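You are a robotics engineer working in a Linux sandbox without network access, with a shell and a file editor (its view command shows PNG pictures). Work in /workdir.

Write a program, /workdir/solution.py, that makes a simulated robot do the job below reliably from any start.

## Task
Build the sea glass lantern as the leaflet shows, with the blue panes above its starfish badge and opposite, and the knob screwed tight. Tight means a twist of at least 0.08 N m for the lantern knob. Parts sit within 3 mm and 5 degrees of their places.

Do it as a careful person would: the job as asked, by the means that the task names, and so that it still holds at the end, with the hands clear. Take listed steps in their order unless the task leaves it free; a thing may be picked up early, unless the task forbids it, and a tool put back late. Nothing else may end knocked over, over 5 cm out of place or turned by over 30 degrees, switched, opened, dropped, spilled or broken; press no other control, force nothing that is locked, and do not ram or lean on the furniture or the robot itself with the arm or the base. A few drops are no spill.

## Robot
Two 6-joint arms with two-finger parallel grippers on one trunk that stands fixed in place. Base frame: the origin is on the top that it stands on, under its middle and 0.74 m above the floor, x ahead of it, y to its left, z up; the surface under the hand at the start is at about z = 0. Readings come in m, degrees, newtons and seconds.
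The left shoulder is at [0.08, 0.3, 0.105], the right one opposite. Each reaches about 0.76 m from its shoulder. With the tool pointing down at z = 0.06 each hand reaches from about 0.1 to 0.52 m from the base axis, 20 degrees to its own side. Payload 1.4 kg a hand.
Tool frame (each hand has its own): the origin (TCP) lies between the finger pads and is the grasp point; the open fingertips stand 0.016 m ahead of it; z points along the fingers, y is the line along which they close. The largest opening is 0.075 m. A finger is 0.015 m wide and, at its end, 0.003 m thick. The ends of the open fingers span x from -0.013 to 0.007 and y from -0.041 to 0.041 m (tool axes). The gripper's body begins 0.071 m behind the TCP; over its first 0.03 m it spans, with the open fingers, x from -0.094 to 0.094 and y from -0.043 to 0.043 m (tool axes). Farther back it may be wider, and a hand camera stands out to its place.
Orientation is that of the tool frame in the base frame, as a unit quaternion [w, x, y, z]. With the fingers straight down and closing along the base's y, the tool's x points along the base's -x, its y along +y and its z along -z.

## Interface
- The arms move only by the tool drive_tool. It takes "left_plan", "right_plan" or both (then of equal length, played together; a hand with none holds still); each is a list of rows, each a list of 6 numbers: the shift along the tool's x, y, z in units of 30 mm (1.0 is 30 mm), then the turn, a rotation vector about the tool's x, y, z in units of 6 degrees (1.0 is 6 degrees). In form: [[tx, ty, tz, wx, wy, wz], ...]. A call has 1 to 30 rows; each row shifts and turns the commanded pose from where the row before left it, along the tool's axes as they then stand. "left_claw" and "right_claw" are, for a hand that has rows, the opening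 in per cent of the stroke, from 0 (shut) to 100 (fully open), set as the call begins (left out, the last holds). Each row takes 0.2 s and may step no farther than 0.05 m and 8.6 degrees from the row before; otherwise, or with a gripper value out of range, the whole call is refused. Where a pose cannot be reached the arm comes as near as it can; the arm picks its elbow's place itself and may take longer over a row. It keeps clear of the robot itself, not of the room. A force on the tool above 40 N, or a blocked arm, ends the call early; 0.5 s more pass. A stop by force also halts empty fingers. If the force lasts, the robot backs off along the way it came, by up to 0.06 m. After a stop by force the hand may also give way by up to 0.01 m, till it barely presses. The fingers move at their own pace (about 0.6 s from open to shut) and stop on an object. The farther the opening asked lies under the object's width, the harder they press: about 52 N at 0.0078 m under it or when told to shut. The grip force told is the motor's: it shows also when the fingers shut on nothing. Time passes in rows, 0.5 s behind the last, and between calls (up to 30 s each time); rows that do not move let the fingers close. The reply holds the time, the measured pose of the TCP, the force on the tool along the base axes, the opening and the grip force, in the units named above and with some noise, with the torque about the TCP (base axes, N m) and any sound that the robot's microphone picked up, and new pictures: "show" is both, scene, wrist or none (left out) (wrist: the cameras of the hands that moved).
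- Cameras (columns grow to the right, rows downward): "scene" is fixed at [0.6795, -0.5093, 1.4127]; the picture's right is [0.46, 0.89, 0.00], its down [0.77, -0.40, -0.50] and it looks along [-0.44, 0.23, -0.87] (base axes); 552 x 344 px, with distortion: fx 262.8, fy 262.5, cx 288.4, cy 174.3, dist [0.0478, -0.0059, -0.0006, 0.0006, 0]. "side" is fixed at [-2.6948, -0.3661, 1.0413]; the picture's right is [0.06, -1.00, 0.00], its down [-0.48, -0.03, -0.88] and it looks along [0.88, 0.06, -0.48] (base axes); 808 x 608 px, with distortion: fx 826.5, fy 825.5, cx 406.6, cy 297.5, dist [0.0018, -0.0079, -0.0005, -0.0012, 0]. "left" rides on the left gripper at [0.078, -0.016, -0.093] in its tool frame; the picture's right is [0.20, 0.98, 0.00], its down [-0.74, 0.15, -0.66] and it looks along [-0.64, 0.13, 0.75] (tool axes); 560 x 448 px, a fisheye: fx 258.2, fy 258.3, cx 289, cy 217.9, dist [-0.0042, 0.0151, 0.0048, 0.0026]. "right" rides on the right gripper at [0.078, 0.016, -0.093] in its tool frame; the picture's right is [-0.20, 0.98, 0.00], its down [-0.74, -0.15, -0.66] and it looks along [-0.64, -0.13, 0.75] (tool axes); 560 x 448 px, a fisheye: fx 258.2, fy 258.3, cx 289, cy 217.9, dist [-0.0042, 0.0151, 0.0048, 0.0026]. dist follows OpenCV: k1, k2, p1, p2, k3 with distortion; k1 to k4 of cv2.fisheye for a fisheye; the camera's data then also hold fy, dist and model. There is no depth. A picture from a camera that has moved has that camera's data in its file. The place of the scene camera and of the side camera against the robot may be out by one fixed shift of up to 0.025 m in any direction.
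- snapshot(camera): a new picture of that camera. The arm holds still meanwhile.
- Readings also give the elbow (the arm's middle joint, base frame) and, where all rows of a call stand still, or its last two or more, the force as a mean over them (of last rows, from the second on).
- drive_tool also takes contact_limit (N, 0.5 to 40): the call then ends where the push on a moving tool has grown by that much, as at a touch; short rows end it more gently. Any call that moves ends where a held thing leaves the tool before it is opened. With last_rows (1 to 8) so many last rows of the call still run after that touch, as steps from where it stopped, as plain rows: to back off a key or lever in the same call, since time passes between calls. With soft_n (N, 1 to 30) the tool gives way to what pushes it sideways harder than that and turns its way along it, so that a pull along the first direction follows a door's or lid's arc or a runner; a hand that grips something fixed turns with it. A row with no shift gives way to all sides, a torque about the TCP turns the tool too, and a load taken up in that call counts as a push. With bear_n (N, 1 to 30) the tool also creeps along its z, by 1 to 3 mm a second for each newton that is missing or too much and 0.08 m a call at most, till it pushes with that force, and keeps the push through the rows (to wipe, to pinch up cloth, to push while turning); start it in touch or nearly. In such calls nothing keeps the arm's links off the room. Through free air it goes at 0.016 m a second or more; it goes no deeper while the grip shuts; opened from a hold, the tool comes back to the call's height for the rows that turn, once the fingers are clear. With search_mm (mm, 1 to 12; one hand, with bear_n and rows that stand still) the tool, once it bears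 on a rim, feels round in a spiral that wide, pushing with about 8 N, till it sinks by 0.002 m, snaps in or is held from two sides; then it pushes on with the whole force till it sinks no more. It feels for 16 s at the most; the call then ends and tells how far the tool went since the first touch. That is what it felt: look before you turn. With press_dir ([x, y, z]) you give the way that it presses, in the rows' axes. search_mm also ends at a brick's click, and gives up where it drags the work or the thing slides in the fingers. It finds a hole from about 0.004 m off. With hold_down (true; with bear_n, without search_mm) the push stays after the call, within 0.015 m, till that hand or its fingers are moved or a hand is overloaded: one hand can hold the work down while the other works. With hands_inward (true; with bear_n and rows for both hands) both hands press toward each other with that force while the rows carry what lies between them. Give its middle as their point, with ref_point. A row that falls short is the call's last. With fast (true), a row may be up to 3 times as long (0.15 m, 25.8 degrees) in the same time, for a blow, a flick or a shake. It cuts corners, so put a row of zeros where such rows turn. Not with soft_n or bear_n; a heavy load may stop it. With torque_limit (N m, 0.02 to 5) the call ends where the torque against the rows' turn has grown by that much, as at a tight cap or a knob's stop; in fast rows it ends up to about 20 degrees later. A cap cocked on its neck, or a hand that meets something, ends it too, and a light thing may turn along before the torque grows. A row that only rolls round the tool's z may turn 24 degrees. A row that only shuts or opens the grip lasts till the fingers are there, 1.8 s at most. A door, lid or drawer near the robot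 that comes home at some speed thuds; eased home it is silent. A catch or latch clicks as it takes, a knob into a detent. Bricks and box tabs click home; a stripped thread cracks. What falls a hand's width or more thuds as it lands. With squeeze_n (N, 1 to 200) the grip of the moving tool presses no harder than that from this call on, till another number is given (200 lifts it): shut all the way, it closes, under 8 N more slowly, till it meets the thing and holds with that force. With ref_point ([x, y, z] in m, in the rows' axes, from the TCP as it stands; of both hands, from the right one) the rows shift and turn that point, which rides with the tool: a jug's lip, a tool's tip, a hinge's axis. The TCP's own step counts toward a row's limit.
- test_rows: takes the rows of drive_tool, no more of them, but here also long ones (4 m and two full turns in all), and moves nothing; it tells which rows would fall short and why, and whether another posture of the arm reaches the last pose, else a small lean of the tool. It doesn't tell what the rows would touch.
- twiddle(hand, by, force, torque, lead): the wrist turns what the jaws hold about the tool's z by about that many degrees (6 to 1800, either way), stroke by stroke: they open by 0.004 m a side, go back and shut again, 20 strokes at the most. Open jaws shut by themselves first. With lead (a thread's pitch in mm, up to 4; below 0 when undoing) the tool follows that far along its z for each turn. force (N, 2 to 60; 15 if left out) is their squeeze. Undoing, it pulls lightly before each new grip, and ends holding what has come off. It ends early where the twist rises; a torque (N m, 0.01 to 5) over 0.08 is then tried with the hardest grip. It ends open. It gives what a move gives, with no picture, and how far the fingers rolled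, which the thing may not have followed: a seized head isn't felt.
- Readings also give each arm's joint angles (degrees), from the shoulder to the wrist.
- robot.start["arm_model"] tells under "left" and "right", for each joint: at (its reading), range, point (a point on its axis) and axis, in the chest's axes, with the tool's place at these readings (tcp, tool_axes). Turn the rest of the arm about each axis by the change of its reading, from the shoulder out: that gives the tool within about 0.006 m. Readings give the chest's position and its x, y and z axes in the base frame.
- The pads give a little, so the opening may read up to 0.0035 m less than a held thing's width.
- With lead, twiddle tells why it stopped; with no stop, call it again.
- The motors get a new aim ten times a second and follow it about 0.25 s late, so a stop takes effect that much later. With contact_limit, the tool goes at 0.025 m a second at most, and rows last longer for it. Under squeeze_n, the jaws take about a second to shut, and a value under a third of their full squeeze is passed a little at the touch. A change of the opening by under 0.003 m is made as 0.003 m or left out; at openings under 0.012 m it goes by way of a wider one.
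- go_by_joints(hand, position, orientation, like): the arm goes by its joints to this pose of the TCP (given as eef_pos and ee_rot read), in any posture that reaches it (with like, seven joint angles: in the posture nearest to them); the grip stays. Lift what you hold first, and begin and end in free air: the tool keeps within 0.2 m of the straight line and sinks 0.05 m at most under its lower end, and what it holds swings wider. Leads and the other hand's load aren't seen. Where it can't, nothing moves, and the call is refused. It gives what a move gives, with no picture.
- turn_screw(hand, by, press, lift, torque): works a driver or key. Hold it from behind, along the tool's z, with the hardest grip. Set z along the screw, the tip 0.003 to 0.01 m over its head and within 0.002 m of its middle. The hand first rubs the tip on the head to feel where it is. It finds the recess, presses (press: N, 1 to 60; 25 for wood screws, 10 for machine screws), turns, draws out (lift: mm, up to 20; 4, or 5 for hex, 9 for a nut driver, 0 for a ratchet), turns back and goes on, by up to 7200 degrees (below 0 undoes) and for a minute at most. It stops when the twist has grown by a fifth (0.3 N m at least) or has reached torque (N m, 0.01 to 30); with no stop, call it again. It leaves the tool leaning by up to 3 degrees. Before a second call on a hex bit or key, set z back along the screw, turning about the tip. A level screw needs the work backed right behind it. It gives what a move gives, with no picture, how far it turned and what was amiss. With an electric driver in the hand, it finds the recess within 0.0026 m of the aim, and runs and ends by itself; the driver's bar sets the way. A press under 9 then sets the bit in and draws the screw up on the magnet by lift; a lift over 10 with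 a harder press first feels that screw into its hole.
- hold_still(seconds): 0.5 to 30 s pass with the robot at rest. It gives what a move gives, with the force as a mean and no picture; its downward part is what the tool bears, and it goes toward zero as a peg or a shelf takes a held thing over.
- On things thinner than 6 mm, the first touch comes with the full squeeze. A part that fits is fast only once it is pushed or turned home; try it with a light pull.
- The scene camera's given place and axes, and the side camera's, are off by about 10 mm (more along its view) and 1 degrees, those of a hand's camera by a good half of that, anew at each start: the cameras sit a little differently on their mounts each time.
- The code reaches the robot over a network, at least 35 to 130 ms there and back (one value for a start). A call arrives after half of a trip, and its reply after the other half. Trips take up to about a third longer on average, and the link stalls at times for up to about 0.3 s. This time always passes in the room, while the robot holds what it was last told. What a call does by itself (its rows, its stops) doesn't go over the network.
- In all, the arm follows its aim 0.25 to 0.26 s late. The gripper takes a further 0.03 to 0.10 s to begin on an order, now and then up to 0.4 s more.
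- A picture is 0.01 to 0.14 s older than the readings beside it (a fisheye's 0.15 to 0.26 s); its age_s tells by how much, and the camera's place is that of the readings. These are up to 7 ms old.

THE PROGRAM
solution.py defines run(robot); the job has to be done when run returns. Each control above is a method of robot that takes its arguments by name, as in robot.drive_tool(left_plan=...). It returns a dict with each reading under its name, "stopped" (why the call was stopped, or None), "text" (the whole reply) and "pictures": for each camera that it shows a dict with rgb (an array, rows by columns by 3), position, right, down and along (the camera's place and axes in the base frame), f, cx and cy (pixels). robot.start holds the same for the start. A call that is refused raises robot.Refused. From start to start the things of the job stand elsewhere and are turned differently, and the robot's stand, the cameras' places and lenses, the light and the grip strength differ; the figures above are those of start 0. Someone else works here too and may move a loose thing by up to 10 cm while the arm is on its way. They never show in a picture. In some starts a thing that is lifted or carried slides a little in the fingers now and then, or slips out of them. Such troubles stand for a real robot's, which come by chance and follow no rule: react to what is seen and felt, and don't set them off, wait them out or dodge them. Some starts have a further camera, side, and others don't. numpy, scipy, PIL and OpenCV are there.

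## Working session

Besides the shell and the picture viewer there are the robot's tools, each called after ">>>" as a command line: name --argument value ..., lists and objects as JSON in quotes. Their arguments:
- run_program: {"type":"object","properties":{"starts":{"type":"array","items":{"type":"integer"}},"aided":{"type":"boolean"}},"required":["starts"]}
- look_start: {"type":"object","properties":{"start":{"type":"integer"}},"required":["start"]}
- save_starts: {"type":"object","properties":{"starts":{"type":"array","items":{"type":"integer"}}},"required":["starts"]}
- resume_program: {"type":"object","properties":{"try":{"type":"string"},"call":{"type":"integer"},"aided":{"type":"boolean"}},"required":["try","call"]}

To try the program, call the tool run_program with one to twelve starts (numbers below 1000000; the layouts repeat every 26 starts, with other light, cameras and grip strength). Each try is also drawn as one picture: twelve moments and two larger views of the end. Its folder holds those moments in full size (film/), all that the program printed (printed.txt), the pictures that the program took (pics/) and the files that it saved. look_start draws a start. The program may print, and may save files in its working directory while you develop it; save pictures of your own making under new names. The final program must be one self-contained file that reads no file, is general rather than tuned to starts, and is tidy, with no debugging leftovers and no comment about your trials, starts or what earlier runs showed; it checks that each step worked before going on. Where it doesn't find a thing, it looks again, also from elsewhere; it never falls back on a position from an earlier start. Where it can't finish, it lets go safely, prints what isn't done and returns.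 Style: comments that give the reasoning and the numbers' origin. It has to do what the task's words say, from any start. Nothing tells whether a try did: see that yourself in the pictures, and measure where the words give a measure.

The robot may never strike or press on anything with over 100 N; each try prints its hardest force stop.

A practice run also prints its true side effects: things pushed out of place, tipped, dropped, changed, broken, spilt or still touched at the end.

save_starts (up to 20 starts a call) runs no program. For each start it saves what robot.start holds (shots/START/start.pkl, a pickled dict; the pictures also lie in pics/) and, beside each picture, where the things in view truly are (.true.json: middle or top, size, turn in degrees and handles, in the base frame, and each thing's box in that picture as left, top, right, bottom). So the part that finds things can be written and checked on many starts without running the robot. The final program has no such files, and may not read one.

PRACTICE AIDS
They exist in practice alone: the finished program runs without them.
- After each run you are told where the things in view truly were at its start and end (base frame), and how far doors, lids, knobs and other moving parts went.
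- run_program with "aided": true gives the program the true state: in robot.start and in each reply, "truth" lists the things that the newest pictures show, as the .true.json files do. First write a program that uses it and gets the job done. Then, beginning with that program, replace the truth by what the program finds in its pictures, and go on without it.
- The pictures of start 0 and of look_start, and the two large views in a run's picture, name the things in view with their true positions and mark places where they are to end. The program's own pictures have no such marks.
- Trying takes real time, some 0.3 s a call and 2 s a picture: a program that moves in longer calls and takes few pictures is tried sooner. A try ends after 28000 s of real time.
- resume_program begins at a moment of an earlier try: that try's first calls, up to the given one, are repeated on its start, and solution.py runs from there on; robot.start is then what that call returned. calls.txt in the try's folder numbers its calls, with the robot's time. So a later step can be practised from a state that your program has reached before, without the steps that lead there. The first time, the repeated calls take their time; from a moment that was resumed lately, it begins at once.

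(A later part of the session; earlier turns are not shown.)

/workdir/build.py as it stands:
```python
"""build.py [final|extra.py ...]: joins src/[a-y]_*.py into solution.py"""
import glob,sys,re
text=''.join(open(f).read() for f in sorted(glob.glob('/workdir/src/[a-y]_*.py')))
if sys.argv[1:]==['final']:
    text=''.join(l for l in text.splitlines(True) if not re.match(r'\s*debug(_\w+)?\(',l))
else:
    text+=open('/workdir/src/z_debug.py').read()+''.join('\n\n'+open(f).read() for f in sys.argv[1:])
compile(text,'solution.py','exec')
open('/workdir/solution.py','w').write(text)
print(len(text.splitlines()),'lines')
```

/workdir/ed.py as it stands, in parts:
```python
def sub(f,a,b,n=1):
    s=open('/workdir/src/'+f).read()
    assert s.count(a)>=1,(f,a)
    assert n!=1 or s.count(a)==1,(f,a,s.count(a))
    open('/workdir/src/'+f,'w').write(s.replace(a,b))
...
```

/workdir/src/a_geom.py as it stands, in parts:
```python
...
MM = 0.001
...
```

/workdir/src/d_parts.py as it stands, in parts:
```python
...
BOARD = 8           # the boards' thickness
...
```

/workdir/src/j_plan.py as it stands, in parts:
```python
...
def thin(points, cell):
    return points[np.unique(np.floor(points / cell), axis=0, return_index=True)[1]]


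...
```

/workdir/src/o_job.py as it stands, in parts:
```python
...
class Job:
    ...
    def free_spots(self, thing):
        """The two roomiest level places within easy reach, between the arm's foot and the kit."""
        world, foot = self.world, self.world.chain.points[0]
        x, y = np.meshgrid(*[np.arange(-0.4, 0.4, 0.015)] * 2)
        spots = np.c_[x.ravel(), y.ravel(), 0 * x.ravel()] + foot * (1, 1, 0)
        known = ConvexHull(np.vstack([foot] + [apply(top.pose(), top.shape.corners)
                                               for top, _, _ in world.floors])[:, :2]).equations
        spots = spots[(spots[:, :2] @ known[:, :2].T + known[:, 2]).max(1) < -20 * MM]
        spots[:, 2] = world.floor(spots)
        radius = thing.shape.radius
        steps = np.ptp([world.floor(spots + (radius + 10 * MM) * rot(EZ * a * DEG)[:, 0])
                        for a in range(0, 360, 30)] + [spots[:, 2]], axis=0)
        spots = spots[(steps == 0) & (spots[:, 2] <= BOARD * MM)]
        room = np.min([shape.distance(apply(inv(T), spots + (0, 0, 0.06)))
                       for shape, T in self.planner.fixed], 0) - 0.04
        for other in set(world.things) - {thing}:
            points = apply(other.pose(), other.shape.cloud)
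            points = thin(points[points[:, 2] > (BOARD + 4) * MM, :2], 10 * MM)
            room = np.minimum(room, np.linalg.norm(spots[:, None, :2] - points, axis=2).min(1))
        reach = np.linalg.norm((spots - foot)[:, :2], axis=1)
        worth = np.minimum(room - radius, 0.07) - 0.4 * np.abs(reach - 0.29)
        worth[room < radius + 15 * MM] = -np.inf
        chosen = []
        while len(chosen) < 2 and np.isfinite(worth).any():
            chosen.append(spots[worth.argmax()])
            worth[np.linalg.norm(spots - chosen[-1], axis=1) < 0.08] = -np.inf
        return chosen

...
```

```bash
cd /workdir && for d in 025_start143 025_start155 029_start169 028_start20 028_start21 029_start156 029_start157; do echo "== $d"; grep -B7 "TROUBLE.*slipped out" runs/$d/log.txt | grep -v "^   L" | cut -c1-210; done
```

```text
== 025_start143
  #292 t630 rows 6  F [ 0. -0. -3.] w 22.9/52 dq [ 0.2  0.5  0.1 -0.4 -0.   0. ] 
in hand [0.31 0.02 0.9  0.1  0.38 0.05] opening 0.0229
  #293 t631 rows 0 sync=1 F [ 0.  1. -2.] w 22.9/52 dq [ 0.1  0.5  0.  -0.3 -0.   0. ] 
  #294 t634 rows 14  F [-0. -1. -1.] w 0.0/41 dq [22.4 -5.7  2.2 -5.6  6.3 14.3] stopped in row 7 (right hand): the held thing left the tool; the commanded pose is now the measured one
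  #295 t635 rows 0 sync=1 F [ 0. -0.  0.] w 0.0/40 dq [-0. -0. -0.  0.  0. -0.] 
  #296 t636 rows 0 hold=1 F [-0.  0.  0.] w 0.0/40 dq [-0. -0.  0.  0.  0. -0.] 
TROUBLE the top frame slipped out of the fingers
== 025_start155
  #249 t560 rows 7  F [ 0.  0. -2.] w 23.0/51 dq [ 0.1 -0.1  0.8 -0.8 -0.4  0.3] 
in hand [-0.26  0.18 -1.01  0.21  0.1  -0.17] opening 0.023
  #250 t560 rows 0 sync=1 F [ 0. -1. -2.] w 23.0/51 dq [ 0.1 -0.1  0.6 -0.8 -0.4  0.3] 
  #251 t563 rows 27  F [ 0. -0. -2.] w 0.0/39 dq [ 27.2  16.  -10.6  -6.4  -6.1  49. ] stopped in row 4 (right hand): the held thing left the tool; the commanded pose is now the measured one
  #252 t564 rows 0 sync=1 F [0. 1. 0.] w 0.0/39 dq [ 0.   0.1 -0.1  0.1  0.   0.2] 
  #253 t566 rows 0 hold=1 F [0. 1. 0.] w 0.0/40 dq [ 0.   0.1 -0.1  0.1  0.   0.2] 
TROUBLE the top frame slipped out of the fingers
--
  #267 t597 rows 6  F [-0.  1.  1.] w 44.2/0 dq [ 0.1 -0.4  0.3 -0.  -0.3  0.2] 
grip miss [-0.73 -0.13 -0.65]
  #268 t599 rows 6 right_c=0 squeeze=50 F [-0.  0.  1.] w 23.0/51 dq [ 0.   0.  -0.1  0.1 -0.2  0.2] 
  #269 t601 rows 7  F [ 0.  0. -2.] w 0.0/35 dq [-0.   0.3  0.3 -0.5 -0.4  0.1] stopped in row 7 (right hand): the held thing left the tool; the commanded pose is now the measured one
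  #270 t602 rows 0 sync=1 F [ 0. -0. -0.] w 0.0/36 dq [ 0.   0.1  0.  -0.  -0.   0. ] 
  #271 t603 rows 0 hold=1 F [ 0.  0. -0.] w 0.0/36 dq [ 0.   0.1  0.  -0.  -0.   0. ] 
TROUBLE the top frame slipped out of the fingers
== 029_start169
  #229 t527 rows 7  F [-0.  0. -3.] w 22.8/52 dq [ 0.1  0.1  0.4 -0.4 -0.4  0.2] 
in hand [-1.21  0.13 -0.4   0.05  0.07 -0.29] opening 0.0228
  #230 t528 rows 0 sync=1 F [ 0.  0. -2.] w 22.8/52 dq [ 0.1  0.1  0.4 -0.4 -0.4  0.2] 
  #231 t531 rows 29  F [ 0.  1. -2.] w 0.0/40 dq [ 24.9  15.9 -15.5 -11.7  -7.8  52.4] stopped in row 6 (right hand): the held thing left the tool; the commanded pose is now the measured one
  #232 t532 rows 0 sync=1 F [-1. -0. -0.] w 0.0/40 dq [ 0.   0.1 -0.  -0.  -0.1  0.1] 
  #233 t533 rows 0 hold=1 F [ 0.  0. -0.] w 0.0/40 dq [-0.   0.1 -0.1 -0.  -0.1  0.1] 
TROUBLE the top frame slipped out of the fingers
== 028_start20
  #24 t80 rows 6  F [ 1. -0. -3.] w 49.0/21 dq [ 0.1  0.   0.1 -0.3 -0.1 -0.1] 
in hand [-0.14 -0.13  1.59 -0.35  0.01  0.01] opening 0.049
  #25 t81 rows 0 sync=1 F [ 1.  0. -2.] w 49.0/21 dq [ 0.1  0.   0.1 -0.3 -0.1 -0.1] 
  #26 t85 rows 27  F [-0.  1. -0.] w 15.1/0 dq [ 19.9 -22.3  20.4 -19.9 -11.8  94.4] stopped in row 9 (right hand): the held thing left the tool; the commanded pose is now the measured one
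  #27 t86 rows 0 sync=1 F [ 1. -0.  0.] w 0.0/3 dq [-0.   0.   0.  -0.  -0.1 -0. ] 
  #28 t88 rows 0 hold=1 F [0. 0. 0.] w 0.0/4 dq [-0.   0.   0.  -0.  -0.1 -0. ] 
TROUBLE the candle holder slipped out of the fingers
--
  #200 t453 rows 8  F [-0. -0. -2.] w 3.2/33 dq [ 0.1  0.2  0.  -0.3  0.5 -0.2] 
in hand [-0.79  0.04  0.04  0.05  0.35  0.06] opening 0.0032
  #201 t454 rows 0 sync=1 F [-0.  0. -4.] w 3.2/33 dq [ 0.1  0.2 -0.  -0.3  0.5 -0.2] 
  #202 t460 rows 30  F [-1.  1. -1.] w 0.0/41 dq [ 10.1 -33.5  14.6  -5.1 -48.4 -92.3] heard: thud | stopped in row 15 (right hand): the held thing left the tool; the commanded pose is now the measured one
  #203 t460 rows 0 sync=1 F [ 0.  1. -1.] w 0.0/41 dq [ 0.  0. -0. -0. -0.  0.] 
  #204 t462 rows 0 hold=1 F [-0.  0. -0.] w 0.0/42 dq [ 0.  0. -0. -0. -0.  0.] 
TROUBLE the blue pane slipped out of the fingers
== 028_start21
  #272 t614 rows 6  F [-7.  1. -3.] w 35.7/37 dq [-0.1  0.2 -0.2  0.2 -0.2 -0.3] 
in hand [ 0.99  0.09  0.23  0.   -0.16  0.07] opening 0.0357
  #273 t615 rows 0 sync=1 F [-6.  0. -2.] w 35.7/36 dq [-0.   0.2 -0.4  0.4 -0.2 -0.3] 
  #274 t618 rows 16  F [1. 0. 0.] w 0.0/24 dq [-17.   27.5 -27.6   5.7   7.1  -1.5] stopped in row 5 (right hand): the held thing left the tool; the commanded pose is now the measured one
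  #275 t619 rows 0 sync=1 F [ 2. -1.  1.] w 0.0/24 dq [-0.  0. -0.  0.  0. -0.] 
  #276 t621 rows 0 hold=1 F [ 1. -0.  0.] w 0.0/24 dq [-0.  0. -0.  0.  0. -0.] 
TROUBLE the roof slipped out of the fingers
== 029_start156
  #289 t650 rows 7  F [ 0. -0. -3.] w 26.9/20 dq [-0.1  0.3  0.  -0.2 -0.1 -0. ] 
in hand [ 1.74 -0.04  0.94 -0.35 -0.67  0.65] opening 0.0269
  #290 t650 rows 0 sync=1 F [ 1. -0. -2.] w 26.9/20 dq [-0.1  0.3 -0.  -0.2 -0.1 -0. ] 
  #291 t657 rows 28  F [ 0. -0.  0.] w 0.0/0 dq [-15.4  11.1 -13.4  11.8  -5.1   4.6] heard: thud | stopped in row 23 (right hand): the held thing left the tool; the commanded pose is now the measured one
  #292 t657 rows 0 sync=1 F [1. 0. 1.] w 0.0/0 dq [ 0.1 -0.   0.   0.   0.   0. ] 
  #293 t659 rows 0 hold=1 F [1. 0. 1.] w 0.0/0 dq [ 0.1 -0.   0.   0.   0.   0. ] 
TROUBLE the knob slipped out of the fingers
== 029_start157
  #23 t75 rows 6  F [ 1. -0. -2.] w 49.0/26 dq [ 0.   0.1  0.2 -0.1  0.4 -0.5] 
in hand [ 0.93 -0.24  0.55 -0.76 -0.32 -0.36] opening 0.049
  #24 t76 rows 0 sync=1 F [-1. -1. -2.] w 49.0/25 dq [ 0.1  0.1  0.1 -0.1  0.4 -0.4] 
  #25 t78 rows 14  F [-0.  0.  0.] w 11.3/0 dq [ 29.2 -24.9  19.8   4.   -2.   31.8] stopped in row 4 (right hand): the held thing left the tool; the commanded pose is now the measured one
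  #26 t79 rows 0 sync=1 F [-0. -1.  0.] w 0.0/41 dq [ 0. -0.  0. -0. -0.  0.] 
  #27 t81 rows 0 hold=1 F [-0. -0.  0.] w 0.0/41 dq [ 0. -0.  0. -0. -0.  0.] 
TROUBLE the candle holder slipped out of the fingers
--
  #130 t304 rows 7  F [-8.  1. -2.] w 17.4/54 dq [ 0.2 -0.3  0.7 -0.9  0.3  0.2] 
in hand [-0.44 -0.44 -0.9  -0.33  0.15  0.07] opening 0.0174
  #131 t305 rows 0 sync=1 F [-7.  2. -2.] w 17.4/53 dq [ 0.1 -0.3  0.4 -0.6  0.3  0.2] 
  #132 t310 rows 21  F [-0. -1. -1.] w 0.0/36 dq [ -8.9   2.8 -13.   15.5  12.4  16.9] heard: thud | stopped in row 14 (right hand): the held thing left the tool; the commanded pose is now the measured one
  #133 t311 rows 0 sync=1 F [-0. -0. -0.] w 0.0/36 dq [-0.1  0.  -0.  -0.  -0.   0. ] 
  #134 t312 rows 0 hold=1 F [-1. -0. -1.] w 0.0/36 dq [-0.1 -0.  -0.   0.  -0.   0. ] 
TROUBLE the post slipped out of the fingers
```

```bash
cd /workdir && cat ed.py dev.py && python - <<'E'
from ed import *
sub('o_job.py','''            points = thin(points[points[:, 2] > (BOARD + 4) * MM, :2], 10 * MM)
            room = np.minimum(room, np.linalg.norm(spots[:, None, :2] - points, axis=2).min(1))
''','''            points = thin(points[other.shape.loose | (points[:, 2] > (BOARD + 4) * MM), :2], 10 * MM)
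            room = np.minimum(room, np.linalg.norm(spots[:, None, :2] - points, axis=2).min(1, initial=1))
''')
E
python build.py && time python t49.py
```

```text
def sub(f,a,b,n=1):
    s=open('/workdir/src/'+f).read()
    assert s.count(a)>=1,(f,a)
    assert n!=1 or s.count(a)==1,(f,a,s.count(a))
    open('/workdir/src/'+f,'w').write(s.replace(a,b))
def between(f,a,b,new):
    """replaces from the start of a up to (not including) b; b None = to the end"""
    s=open('/workdir/src/'+f).read()
    assert s.count(a)==1,(f,a,s.count(a))
    i=s.index(a);j=len(s) if b is None else s.index(b,i+1)
    open('/workdir/src/'+f,'w').write(s[:i]+new+s[j:])
import pickle,glob,os,json,sys,time
for f in sorted(glob.glob('/workdir/src/[a-y]_*.py')): exec(compile(open(f).read(),f,'exec'))
from mont import mont
np.set_printoptions(precision=3,suppress=True,linewidth=190)
def load(run):
    log=pickle.load(open(f'{run}/log.pkl','rb'))
    files={c:sorted(glob.glob(f'{run}/pics/*_{c}.png'))[1:] for c in('left','right')}
    out=[];k={'left':0,'right':0}
    for l in log:
        for c,p in l['pics'].items():
            if c in k:
                f=files[c][k[c]];k[c]+=1
                out.append(dict(file=f,hand=c,meta={**p,'rgb':cv2.imread(f)[...,::-1]},l=l))
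    return out
def start(s): return pickle.load(open(f'/workdir/shots/{s}/start.pkl','rb'))
def truth(s):
    th={}
    for k in (s%26,s%26+26):
      for f in glob.glob(f'/workdir/shots/{k}/pics/*.true.json'):
        for t in json.load(open(f))['things']: th[(t['name'],tuple(t['centre']))]=t
    th=list(th.values());names={t['name'] for t in th};dy=-0.07*(s%26 in(4,22))
    def add(n,c,y=-45): 
        if n not in names: th.append(dict(name=n,centre=c,yaw=y,tilt=0))
    add('lantern base',[0.398,-0.175+dy,0.019]);add('brass candle holder',[0.209,-0.063+dy,0.019])
    for n,k,x in(('lantern post board','lantern post',.096),('lantern pane board','mosaic pane',-.0745)):
        P=[t for t in th if t['name'].endswith(k)];c=np.mean([t['centre'] for t in P],0);y=P[0]['yaw']
        add(n,list(c-x*np.array([np.cos(y*DEG),np.sin(y*DEG),0])),y)
    return th
def draw(pic,outs,scale=2):
    im=cv2.resize(pic.rgb[...,::-1].astype('u1'),None,fx=scale,fy=scale,interpolation=cv2.INTER_CUBIC)
    for o in outs:
        ms=getattr(o,'misses',None);o=getattr(o,'outline',o)
        if not hasattr(o,'pixels'): continue
        for k,p in enumerate(o.pixels):
            col=(0,0,255) if ms is None or not abs(ms[k])<1 else (0,255,0)
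            cv2.circle(im,tuple(((p+0.5)*scale*16-8).astype(int)),16,col,-1,cv2.LINE_AA,4)
    return im
def debug(*a): print(*a)
def debug_call(*a): pass
def debug_look(*a): pass
def debug_trail(*a): pass
def debug_save(*a): pass
def debug_trail(*a): pass
def debug_save(*a): pass
class _Robot:
    class Refused(Exception): pass
def ck(path):
    class U(pickle.Unpickler):
        def persistent_load(self, k): return _Robot() if k == "robot" else globals()[k]
    return U(open(path, "rb")).load()[0]
def debug_miss(*a): pass
def debug_wide(*a): pass
2641 lines
(2, 'post', 5) at [ 0.178 -0.308  0.009] r 0.12 axis [-0.6  -0.8   0.01] roll [-1.    0.01] n 129 123 gap -9.3 no way 4s
(5, 'post', 6) at [ 0.45 -0.26  0.01] r 0.39 axis [ 0.57  0.82 -0.01] roll [-0.03 -1.  ] n 129 5 gap -4.1 no way 4s
(6, 'post', 3) at [ 0.684 -0.237  0.009] r 0.63 axis [ 0.91 -0.42 -0.01] roll [0.01 1.  ] n 129 0 gap 0.0 no way 4s
(6, 'post', 6) at [ 0.241 -0.249  0.009] r 0.19 axis [ 0.99  0.11 -0.  ] roll [-0.  1.] n 129 78 gap -1.7 no way 5s
(12, 'post', 4) at [ 0.327 -0.117  0.009] r 0.32 axis [-0.68 -0.73  0.02] roll [ 1.   -0.03] n 129 10 gap -7.5 no way 4s
(12, 'post', 6) at [ 0.486 -0.455  0.011] r 0.45 axis [ 0.82 -0.57 -0.01] roll [0.44 0.9 ] n 129 3 gap -5.1 no way 5s
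(15, 'post', 4) at [ 0.492 -0.223  0.009] r 0.44 axis [-0.64 -0.76  0.01] roll [-0.03  1.  ] n 129 10 gap -7.3 no way 4s
(17, 'post', 3) at [ 0.702 -0.28   0.039] r 0.64 axis [0.71 0.71 0.05] roll [ 0.04 -1.  ] n 129 0 gap 0.0 no way 4s
(17, 'post', 6) lost
(24, 'post', 5) at [ 0.675 -0.254  0.021] r 0.62 axis [ 0.45  0.89 -0.11] roll [ 0.01 -0.99] n 125 0 gap 0.0 no way 4s
(5, 'knob', 13) at [ 0.452 -0.278  0.014] r 0.39 axis [0.24 0.13 0.96] roll [ 0.27 -0.  ] n 487 216 gap 1.2 no way 19s
(156, 'knob', 12) at [ 0.418 -0.285  0.016] r 0.36 axis [-0.55  0.43 -0.71] roll [ 0.7 -0. ] n 104 47 gap -3.4 no way 22s
real	1m21.260s
user	2m4.366s
sys	0m1.316s
```

```bash
cd /workdir && cat src/d_parts.py
```

```text
# ----------------------------------------------------------------------------------------------
# The kit's parts and the hand, in mm as measured in close pictures. Each part's origin is the
# middle of its underside.
# ----------------------------------------------------------------------------------------------

STROKE = 75 * MM    # the fingers' largest opening
PITCH = 48          # of the posts, from the lantern's middle
DECK = 32           # the base's top
CAP = 51            # the top of the roof's cap, on which the knob comes to sit
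BOARD = 8           # the boards' thickness
SLOTS = (-84, -28, 28, 84)
POST_RACKS = [((75, 114), (-104, 104), 24)]
PANE_RACKS = [((-105, -45), (y - 6, y + 6), 22) for y in SLOTS]
POST_SEATS = [shift(96 * MM, y * MM, BOARD * MM) for y in SLOTS]
PANE_SEATS = [shift(-74.5 * MM, y * MM, BOARD * MM) for y in SLOTS]


def base_shape():
    s = Shape("slate")
    s.block((-75, 75), (-75, 75), (0, 13))
    s.paint = "pale"
    s.block((-68, 68), (-68, 68), (13, DECK))
    s.paint = "brass"
    s.tube(26, 28.7, (DECK, 38))
    s.square(75, 13, 20)
    s.square(75, 0, 10)
    s.square(68, DECK, 24)
    s.square(68, 13, 14, dark=-1)
    for x, y in CORNERS:
        s.square(9.15, DECK, 4, (x * PITCH, y * PITCH), dark=1)
    s.circle(26, 38, 24)
    s.circle(28.7, 38, 24)
    s.circle(26, DECK, 24, dark=-1)
    s.circle(28.7, DECK, 24, dark=1)
    return s.finish()


def board_shape(racks, load=None, seats=()):
    s = Shape("wood", 360, rough=4)
    s.block((-130, 130), (-120, 120), (0, BOARD))
    s.rectangle((-130, 130), (-120, 120), BOARD)
    s.rectangle((-130, 130), (-120, 120), 0)
    for x, y, top in racks:
        s.block(x, y, (BOARD, top))
        s.rectangle(x, y, top)
    for seat in seats:
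        s.include(load, seat)
    return s.finish()


def post_shape():
    s = Shape("cream", 90, (0, 90))
    s.block((-9, 9), (-9, 9), (0, 112.4))
    s.drum((4, 112.4), (4, 116), (1.5, 122.5))
    s.uprights(9, (0, 112.4), 16)
    for k in range(4):
        out, side = rot(EZ * k * np.pi / 2)[:, :2].T
        s.edge(9 * out - 9 * side, 9 * out + 9 * side, 4)
        s.edge(9 * out - 2.2 * side + 18.4 * EZ, 9 * out + 2.2 * side + 18.4 * EZ, 2, dark=EZ)
        for e in (-1, 1):
            groove = 9 * out + 2.2 * e * side
            s.edge(groove + 18 * EZ, groove + 104 * EZ, 12, dark=-e * side)
            s.edge(9 * out + 4 * e * side + 112.4 * EZ, 9 * (out + e * side) + 112.4 * EZ, 2)
    s.mantle((4, 112.4), (4, 117), 3)
    return s.finish()


def pane_shape(colour):
    s = Shape(colour, 180, (0, 90), rough=2)
    s.glossy = True
    s.block((-42.5, 42.5), (-2, 2), (0, 94))
    for y in (-2, 2):
        for z in (0, 94):
            s.edge((-42.5, y, z), (42.5, y, z), 14)
        for x in (-42.5, 42.5):
            s.edge((x, y, 0), (x, y, 94), 14)
    # The hand's camera sees a held pane edge on, and then only its corners tell where it ends.
    for x, z in ((-42.5, 0), (42.5, 0), (-42.5, 94), (42.5, 94)):
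        s.edge((x, -2, z), (x, 2, z), 3)
    return s.finish()


def frame_shape():
    s = Shape()
    for e in (-1, 1):
        s.block((-60, 60), (36 * e, 60 * e), (0, 10))
        s.block((36 * e, 60 * e), (-36, 36), (0, 10))
    for z in (0, 10):
        s.square(60, z, 18)
        s.square(36, z, 12)
    s.uprights(60, (0, 10), 2)
    for x, y in CORNERS:
        s.square(4.6, 10, 2, (x * PITCH, y * PITCH), dark=1)
    return s.finish()


def roof_shape():
    s = Shape("teal")
    s.solid([(x * r, y * r, z) for x, y in CORNERS for r, z in ((64, 8), (64, 11), (19.1, 31.6))])
    s.block((-35, 35), (-35, 35), (0, 8))
    s.block((-17.9, 17.9), (-17.9, 17.9), (31.6, CAP))
    s.paint = "brass"
    s.drum((2.7, CAP), (2.7, 59.5), (1.5, 61))
    s.square(64, 11, 20)
    s.square(17.9, CAP, 8)
    s.square(17.9, 31.6, 8)
    s.uprights(17.9, (31.6, CAP), 4)
    for x, y in CORNERS:
        s.edge((64 * x, 64 * y, 11), (19.1 * x, 19.1 * y, 31.6), 10)
    s.mantle((2.7, CAP), (2.7, 59.5), 4)
    s.shoulder(1.5, 61, 12)
    return s.finish()


def holder_shape():
    s = Shape("brass", 0, (0, 90, 180))
    s.tube(20.3, 25, (0, 22))
    s.drum((25, 0), (25, 3))
    s.circle(25, 22, 40)
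    s.circle(20.3, 22, 32)
    s.circle(25, 0, 32)
    s.circle(20.3, 3, 24)
    s.mantle((25, 0), (25, 22), 6)
    return s.finish()


def candle_shape():
    s = Shape("cream", 0, (0, 90))
    s.drum((19, 0), (19, 41))
    s.paint = "flame"
    s.drum((2, 41), (4, 48), (1, 58))
    s.circle(19, 41, 32)
    s.circle(19, 0, 32)
    s.mantle((19, 0), (19, 41), 10)
    s.shoulder(4, 47.5, 12)
    return s.finish()


def knob_shape():
    s = Shape("brass", 0, (0, 92, 146, 180))
    collar, body = [(10.85, 0), (10.85, 9.85)], [(13.75, 12), (13.75, 25.4), (5.9, 30.55)]
    s.drum(*collar)
    s.paint = "pale"
    s.drum((11, 9.85), *body)
    s.circle(*collar[0], 32)
    s.circle(11, 9.85, 32, dark=-1)
    for rim in body:
        s.shoulder(*rim, 28)
    s.mantle(*collar, 4)
    s.mantle(*body[:2], 5)
    s.mantle(*body[1:], 3)
    return s.finish()


def leaflet_shape(w=210, d=150, h=265):
    """The sheet leans back from its lower edge, on a stand."""
    s = Shape("pale", 360, rough=25)
    s.solid([(x, y, z) for x in (-w, w) for y, z in ((0, 0), (d, h), (193, 0))])
    s.edge((-w, 0, 0), (w, 0, 0), 30)
    s.edge((-w, d, h), (w, d, h), 20)
    for x in (-w, w):
        s.edge((x, 0, 0), (x, d, h), 24)
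    return s.finish()


@lru_cache(None)
def hand_shape(opening):
    """Fingers and gripper body in the tool's axes; the opening in mm."""
    s = Shape()
    for side in (-1, 1):
        def at(x, y, z):
            return x, side * (y + opening / 2), z
        tip, kink, knee = at(6.6, 2.85, 15.8), at(6.6, 7.63, -11.2), at(6.6, 23.07, -48.3)
        front, root = at(6.6, -0.73, 15.8), at(6.6, 3.9, -60)
        back, heel = at(-3.75, -0.73, 15.8), at(-48.7, 2.4, -32)
        waist = [kink, at(6.6, 0.9, -11.2), at(-29.1, 1, -11.2)]
        s.solid([tip, front, back, at(-3.75, 2.85, 15.8)] + waist)
        s.solid(waist + [knee, heel, root, at(6.6, 23, -63), at(-48.7, 20, -63), at(-48.7, 4, -63)])
        s.solid([heel] + [at(x, y, z) for x in (-48.7, -100) for y in (4, 20) for z in (-45, -63)])
        s.edge(tip, kink, 8, dark=-side * EY)
        s.edge(kink, knee, 12, dark=-side * EY)
        s.edge(tip, front, 2, dark=-EZ)
        s.edge(back, heel, 12, dark=EX)
        s.edge(front, root, 14)
    s.block((-100, 7), (-47, 47), (-90, -62))
    s.block((-71, -17), (-27, 27), (-190, -90))
    return s.finish()
```

```bash
cd /workdir && sed -n '105,200p' runs/030_start7/log.txt | cut -c1-220 | grep -v "^  #"; cat src/h_search.py
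```

```text
   L11  base 0.77 leafl 0.97(3.2) roof 0.90 frame 0.94 board 0.57 pane 0.98 pane 1.00 board 0.83 post 0.83 post 0.83 holde 0.91 candl 0.76
in hand [ 0.66  0.05  0.75 -0.02 -0.55  1.25] opening 0.0492
DROP candle holder row 10 of 18 at [0.337, -0.062, 0.152] call 27
CHECKPOINT drop30 call 30
TROUBLE the candle holder slipped out of the fingers
   L12  base 0.99 leafl 1.00(1.6) roof 0.93(1.1) frame 0.93(3.0) board 0.83 post 0.77 post 0.86 post 0.81 knob 0.99(1.2)
   L13  base 0.96 leafl 0.99(2.1) roof 0.82 frame 0.83 board 0.68 pane 0.98 pane 0.94 pane 0.97 pane 0.88 board 0.88 post 0.93 post 0.90 post 0.96 candl 0.98 knob 1.00(1.5)
   L14  base 0.98(1.4) leafl 1.00(1.4) roof 0.94 frame 0.55 board 0.85 board 0.88 post 0.94 post 0.93 post 0.93 candl 0.95 knob 0.89
   L15  base 0.99(1.9) leafl 0.93(1.7) roof 0.97 frame 0.80 board 0.60 pane 1.00 pane 0.96 pane 0.98 pane 0.88 board 0.85 candl 0.99
  seed [ 0.33 -0.07  0.04] tilt 106 colour 0.28 match 0.58 worth 0.50
  seed [ 0.35 -0.06  0.03] tilt 75 colour 0.27 match 0.56 worth 0.49
  seed [ 0.35 -0.07  0.04] tilt 111 colour 0.27 match 0.66 worth 0.71
  seed [ 0.34 -0.07  0.03] tilt 63 colour 0.26 match 0.59 worth 0.57
  seed [ 0.34 -0.07  0.03] tilt 162 colour 0.24 match 0.83 worth 1.05
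  seed [ 0.35 -0.05  0.03] tilt 96 colour 0.20 match 0.47 worth 0.18
  seed [ 0.36 -0.11  0.01] tilt 16 colour 0.03 match 0.29 worth 0.00
  seed [ 0.39 -0.18  0.03] tilt 0 colour 0.30 match 0.75 worth 1.25
  seed [ 0.33 -0.07  0.04] tilt 106 colour 0.28 match 0.58 worth 0.50
  seed [ 0.35 -0.06  0.03] tilt 75 colour 0.27 match 0.56 worth 0.49
  seed [ 0.35 -0.07  0.04] tilt 111 colour 0.27 match 0.66 worth 0.71
  seed [ 0.34 -0.07  0.03] tilt 63 colour 0.26 match 0.59 worth 0.57
  seed [ 0.34 -0.07  0.03] tilt 162 colour 0.24 match 0.83 worth 1.05
  seed [ 0.32 -0.06  0.04] tilt 100 colour 0.21 match 0.56 worth 0.30
  seed [ 0.36 -0.11  0.01] tilt 16 colour 0.02 match 0.29 worth 0.00
  seed [ 0.39 -0.18  0.03] tilt 0 colour 0.30 match 0.75 worth 1.25
   L16  base 0.98(1.3) roof 0.94 frame 0.70 board 0.93 board 0.88 post 0.85 post 0.93 post 0.98 candl 0.97 knob 0.89
   L17  base 0.96(1.6) leafl 0.82(1.3) roof 0.87 frame 0.83 board 0.69 pane 0.97 pane 0.95 board 0.97 candl 0.99
  seed [ 0.33 -0.05  0.04] tilt 137 colour 0.24 match 0.72 worth 0.59
  seed [ 0.34 -0.08  0.04] tilt 127 colour 0.20 match 0.93 worth 0.96
  seed [ 0.33 -0.05  0.03] tilt 160 colour 0.20 match 0.88 worth 0.66
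  seed [ 0.34 -0.06  0.02] tilt 56 colour 0.19 match 0.50 worth 0.13
  seed [ 0.35 -0.06  0.03] tilt 78 colour 0.18 match 0.63 worth 0.44
  seed [ 0.33 -0.08  0.04] tilt 107 colour 0.17 match 0.67 worth 0.38
  seed [ 0.39 -0.18  0.03] tilt 0 colour 0.30 match 0.72 worth 1.26
  seed [ 0.39 -0.18  0.03] tilt 0 colour 0.30 match 0.72 worth 1.26
  seed [ 0.33 -0.05  0.04] tilt 137 colour 0.24 match 0.72 worth 0.59
  seed [ 0.34 -0.08  0.04] tilt 127 colour 0.20 match 0.93 worth 0.96
  seed [ 0.33 -0.05  0.03] tilt 164 colour 0.20 match 0.86 worth 0.68
  seed [ 0.34 -0.06  0.02] tilt 56 colour 0.19 match 0.50 worth 0.13
  seed [ 0.35 -0.05  0.03] tilt 87 colour 0.18 match 0.58 worth 0.26
  seed [ 0.33 -0.07  0.03] tilt 102 colour 0.17 match 0.79 worth 0.56
  seed [ 0.39 -0.18  0.03] tilt 0 colour 0.30 match 0.72 worth 1.26
  seed [ 0.39 -0.18  0.03] tilt 0 colour 0.30 match 0.72 worth 1.26
refind candle holder moved 84.6 tilt 0 at [0.392, -0.183, 0.043]
choose candle holder cost 5.2 tilt 0 height 28 x -0 goal 1 [ 0.   -0.    1.    0.39 -0.18  0.03]
   L18  base 0.92(1.0) leafl 0.85(2.1) roof 0.97 frame 0.80 board 0.90 board 0.84 post 0.95 post 0.97 post 0.89 post 0.67 knob 0.95 holde 0.71(9.8)
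   L19  base 0.99 leafl 0.72(1.3) roof 0.95 frame 0.81 board 0.83 board 0.87 post 0.89 post 0.91 post 0.98 post 0.67 candl 1.00 knob 0.91 holde 0.63(1.0)
grip miss [-0.24 -0.1   0.13]
TROUBLE the fingers did not close on the candle holder
   L20  base 0.99(1.9) leafl 0.95(2.1) roof 0.92 frame 0.82 board 0.94 board 0.82 post 0.89 post 0.72 post 0.66 knob 0.97 holde 0.60
   L21  base 0.92 leafl 0.95(1.2) roof 0.94 frame 0.83 board 0.66 pane 0.99 pane 0.98 pane 0.94 pane 0.88 board 0.89 post 0.96 post 0.91 post 0.99 candl 0.97 knob 0.90 holde 0.49
   L22  base 0.99(1.3) roof 0.96 board 0.87 board 0.91 post 0.88 post 0.93 post 0.99 candl 0.98 knob 0.94 holde 0.82(1.7)
   L23  base 0.99(1.3) leafl 0.87(1.2) roof 0.89 frame 0.82 board 0.69 pane 0.96 pane 0.99 board 0.97 candl 0.99 holde 0.85(14.8)
  seed [ 0.34 -0.07  0.03] tilt 54 colour 0.20 match 0.55 worth 0.18
  seed [ 0.33 -0.07  0.04] tilt 123 colour 0.19 match 0.64 worth 0.26
  seed [ 0.35 -0.07  0.03] tilt 92 colour 0.18 match 0.73 worth 0.44
  seed [ 0.33 -0.07  0.03] tilt 95 colour 0.18 match 0.69 worth 0.37
  seed [ 0.33 -0.07  0.03] tilt 57 colour 0.17 match 0.68 worth 0.32
  seed [ 0.32 -0.05  0.01] tilt 38 colour 0.16 match 0.79 worth 0.56
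  seed [ 0.39 -0.19  0.04] tilt 10 colour 0.30 match 0.76 worth 1.63


# ----------------------------------------------------------------------------------------------
# Searching pictures for a shape whose place is not known.
# ----------------------------------------------------------------------------------------------

SMALL = 0.05        # the radius under which a thing counts as small


def sphere_points(count):
    z = 1 - (2 * np.arange(count) + 1) / count
    a = np.arange(count) * np.pi * (3 - 5 ** 0.5)
    return np.c_[np.sqrt(1 - z * z) * np.cos(a), np.sqrt(1 - z * z) * np.sin(a), z]


class View:
    """A picture made ready for a search: the camera's pose, its colours, and what is not yet
    covered by known things (shape, pose)."""

    def __init__(self, picture, camera, white, covers):
        self.picture, self.back = picture, inv(camera).astype(np.float32)
        self.colours = picture.colours(white)
        self.soft = cv2.GaussianBlur(picture.channels, (0, 0), 1.2)
        steps = np.linalg.norm(np.gradient(self.soft, axis=(0, 1)), axis=(0, 3))
        steps = cv2.dilate(steps * picture.valid, np.ones((25, 25), np.uint8))
        self.busy = steps / (steps + 8)
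        self.free = picture.valid.copy()
        for shape, T in covers:
            for hull, _ in shape.solids:
                triangles = hull.points[hull.simplices]
                X = apply(self.back @ T, np.vstack([hull.points, triangles.mean(1),
                                                    *(triangles + triangles[:, [1, 2, 0]]) / 2]))
                X = X[X[:, 2] > 0.1 * np.linalg.norm(X, axis=1)]
                if len(X) > 2:
                    rim = cv2.convexHull(picture.project(X).astype(np.int32))
                    cv2.fillConvexPoly(self.free, rim, 0)

    def agreement(self, X, paints):
        """For sets of spots in the camera's axes: how well they show their colours, and how much
        that counts, by the share of them that is in sight."""
        pixels = self.picture.project(X.astype(np.float32))
        free = self.picture.at(self.free, pixels)
        x, y = np.moveaxis((pixels * free[..., None]).astype(int), 2, 0)
        return (self.colours[y, x, paints] * free).sum(1) / (free.sum(1) + 1e-6), free.mean(1) ** 2


class Template:
    """What a shape looks like from each side: coloured spots, and edges with the way across."""
    SIDES = sphere_points(160)
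    COUNT = 40

    def __init__(self, shape):
        self.shape = shape
        size = (len(self.SIDES), self.COUNT)
        self.made = np.zeros(size[0], bool)
        self.spots, self.edges, self.across = np.zeros((3, *size, 3), np.float32)
        self.paints, self.dark = np.zeros((2, *size), int)

    def make(self, k):
        shape, side, random = self.shape, self.SIDES[k], np.random.default_rng(k)
        eye = shape.middle + 0.35 * side
        points, normals, paints = (a[:600] for a in shape.skin)
        chance = np.maximum(normals @ side, 0) * ~shape.hides(eye, points, -0.15 * MM)
        # Each colour gets its say, however little of it there is.
        chance /= np.sqrt(np.bincount(paints, chance)[paints] + 1)
        pick = random.choice(len(points), self.COUNT, p=chance / chance.sum())
        self.spots[k], self.paints[k] = points[pick], paints[pick]
        points, tangents, dark, line = shape.edges(eye)
        across = np.cross(tangents, side)
        seen = np.flatnonzero(shape.shows(eye, points, line) & (np.linalg.norm(across, axis=1) > 0.3))
        pick = seen[np.linspace(0, len(seen) - 1, self.COUNT).astype(int)] if len(seen) else 0
        self.edges[k], self.across[k] = points[pick], unit(across[pick])
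        self.dark[k] = np.sign((across[pick] * dark[pick]).sum(-1))
        self.made[k] = True

    def rate(self, views, poses, width=None):
        """How well the colours agree, for each pose; with a width, times how much the picture
        changes over that width across the edges."""
        total, weight = np.zeros((2, len(poses)))
        for view in views:
            picture, T = view.picture, view.back @ poses.astype(np.float32)
            middle = apply(T, self.shape.middle)
            side = (-(middle[:, None] @ T[:, :3, :3])[:, 0] @ self.SIDES.T.astype(np.float32)).argmax(1)
            for k in np.unique(side[~self.made[side]]):
                self.make(k)
            value, share = view.agreement(apply(T, self.spots[side]), self.paints[side])
            if width:
                one, two = (picture.project(apply(T, self.edges[side] + e * self.across[side]))
                            for e in (width, -width))
                both = picture.at(view.free, one) * picture.at(view.free, two)
                change = picture.at(view.soft, one) - picture.at(view.soft, two)
                size = np.linalg.norm(change, axis=2) * (change[..., 0] * self.dark[side] <= 0)
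                value *= (both * size / (size + 30)).sum(1) / (both.sum(1) + 4)
            total, weight = total + share * value, weight + share
        return total / (weight + 0.25)


def scatter(random, poses, middle, shift_mm, turn_deg):
    """The poses, each shifted along and turned about the table's axes at random."""
    moved = poses.copy()
    turn = Rotation.from_rotvec(random.normal(size=(len(poses), 3)) * turn_deg * DEG).as_matrix()
    moved[:, :3, :3] = turn @ poses[:, :3, :3]
    moved[:, :3, 3] += apply(poses, middle) - apply(moved, middle) \
        + random.normal(size=(len(poses), 3)) * shift_mm * MM
    return moved


def distinct(poses, scores, shape, count):
    """The best poses, none of them near a better one."""
    marks = apply(poses, [shape.middle, shape.middle + shape.radius * EZ / 2])
    left, chosen = np.argsort(-scores), []
    while len(left) and len(chosen) < count:
        chosen.append(left[0])
        left = left[np.linalg.norm(marks[left] - marks[left[0]], axis=2).max(1) > shape.radius / 3]
    return poses[chosen], scores[chosen]


def grid_step(shape):
    return float(np.clip(shape.radius / 6, 6 * MM, 16 * MM))


def likely_places(views, shape, rests, grid, count):
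    """Sifts a grid of places (rows, columns, 3) with spots taken from all resting poses."""
    random = np.random.default_rng(0)
    points, normals, paints = (a[:400] for a in shape.skin)
    poses = rests[random.integers(len(rests), size=len(points))]
    up = np.argsort(-(poses[:, 2, :3] * normals).sum(1) + random.random(len(points)))[:20]
    spots = (poses[up, :3, :3] @ points[up, :, None])[..., 0] + poses[up, :3, 3]
    places = grid.reshape(-1, 3)
    total, weight = np.zeros((2, len(places)))
    for view in views:
        middles = view.picture.project(apply(view.back, places + spots.mean(0)))
        near = np.flatnonzero(np.abs(middles - view.picture.centre).max(1) < 300)
        value, share = view.agreement(apply(view.back, places[near, None] + spots), paints[up])
        if shape.radius < SMALL:
            # Walls and glare have pale colours too, but no sharp edges.
            value *= view.picture.at(view.busy, middles[near])
        total[near] += share * value
        weight[near] += share
    score = (total / (weight + 0.25)).reshape(grid.shape[:2]).astype(np.float32)
    if shape.radius < SMALL:
        # No one patch may crowd out the others: only its best place and those around count.
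        patch = np.ones((5, 5), np.uint8)
        score = cv2.dilate(score * (score == cv2.dilate(score, np.ones((7, 7), np.uint8))), patch)
    return places[np.argsort(-score.ravel())[:count]]


def search(views, shape, grid, aslant, guesses):
    """The likeliest few poses of a shape that rests on one of the grid's places, and the guesses,
    each with its score and whether it is a guess. aslant(poses) tells by how many degrees it may
    lean there."""
    template, random = Template(shape), np.random.default_rng(0)
    step_mm = grid_step(shape) / MM
    step_deg = np.clip(1.3 * grid_step(shape) / shape.radius / DEG, 10, 30)
    rests = np.array([shape.resting(yaw, tilt) for tilt in shape.tilts for yaw in
                      np.arange(0, max(shape.period, 1) if tilt % 180 == 0 else 360, step_deg)])
    places = likely_places(views, shape, rests, grid, min(1200, 20000 // len(rests)))
    poses = np.tile(rests, (len(places), 1, 1))
    poses[:, :3, 3] += np.repeat(places, len(rests), 0)
    scores = np.concatenate([template.rate(views, part, 0.5 * step_mm * MM)
                             for part in np.array_split(poses, len(poses) // 2000 + 1)])
    seeds = distinct(poses, scores, shape, 24)[0]
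    for share in (0.6, 0.5, 0.3, 0.2):
        turns = np.outer(aslant(seeds), (1, 1, 0)) + step_deg * EZ
        poses, turns = (np.repeat(a, 1600 // len(seeds), 0) for a in (seeds, turns))
        poses = scatter(random, poses, shape.middle, share * np.array([step_mm, step_mm, 4]),
                        share * turns).reshape(len(seeds), -1, 4, 4)
        poses[:, 0] = seeds
        width = max(2, 0.7 * share * step_mm) * MM
        scores = template.rate(views, poses.reshape(-1, 4, 4), width).reshape(len(seeds), -1)
        seeds, scores = distinct(poses[np.arange(len(seeds)), scores.argmax(1)], scores.max(1),
                                 shape, max(6, len(seeds) * 2 // 3))
    guessed = [False] * len(seeds[:6]) + [True] * len(guesses)
    seeds = np.array([*seeds[:6], *guesses])
    return zip(seeds, template.rate(views, seeds, width), guessed)
```

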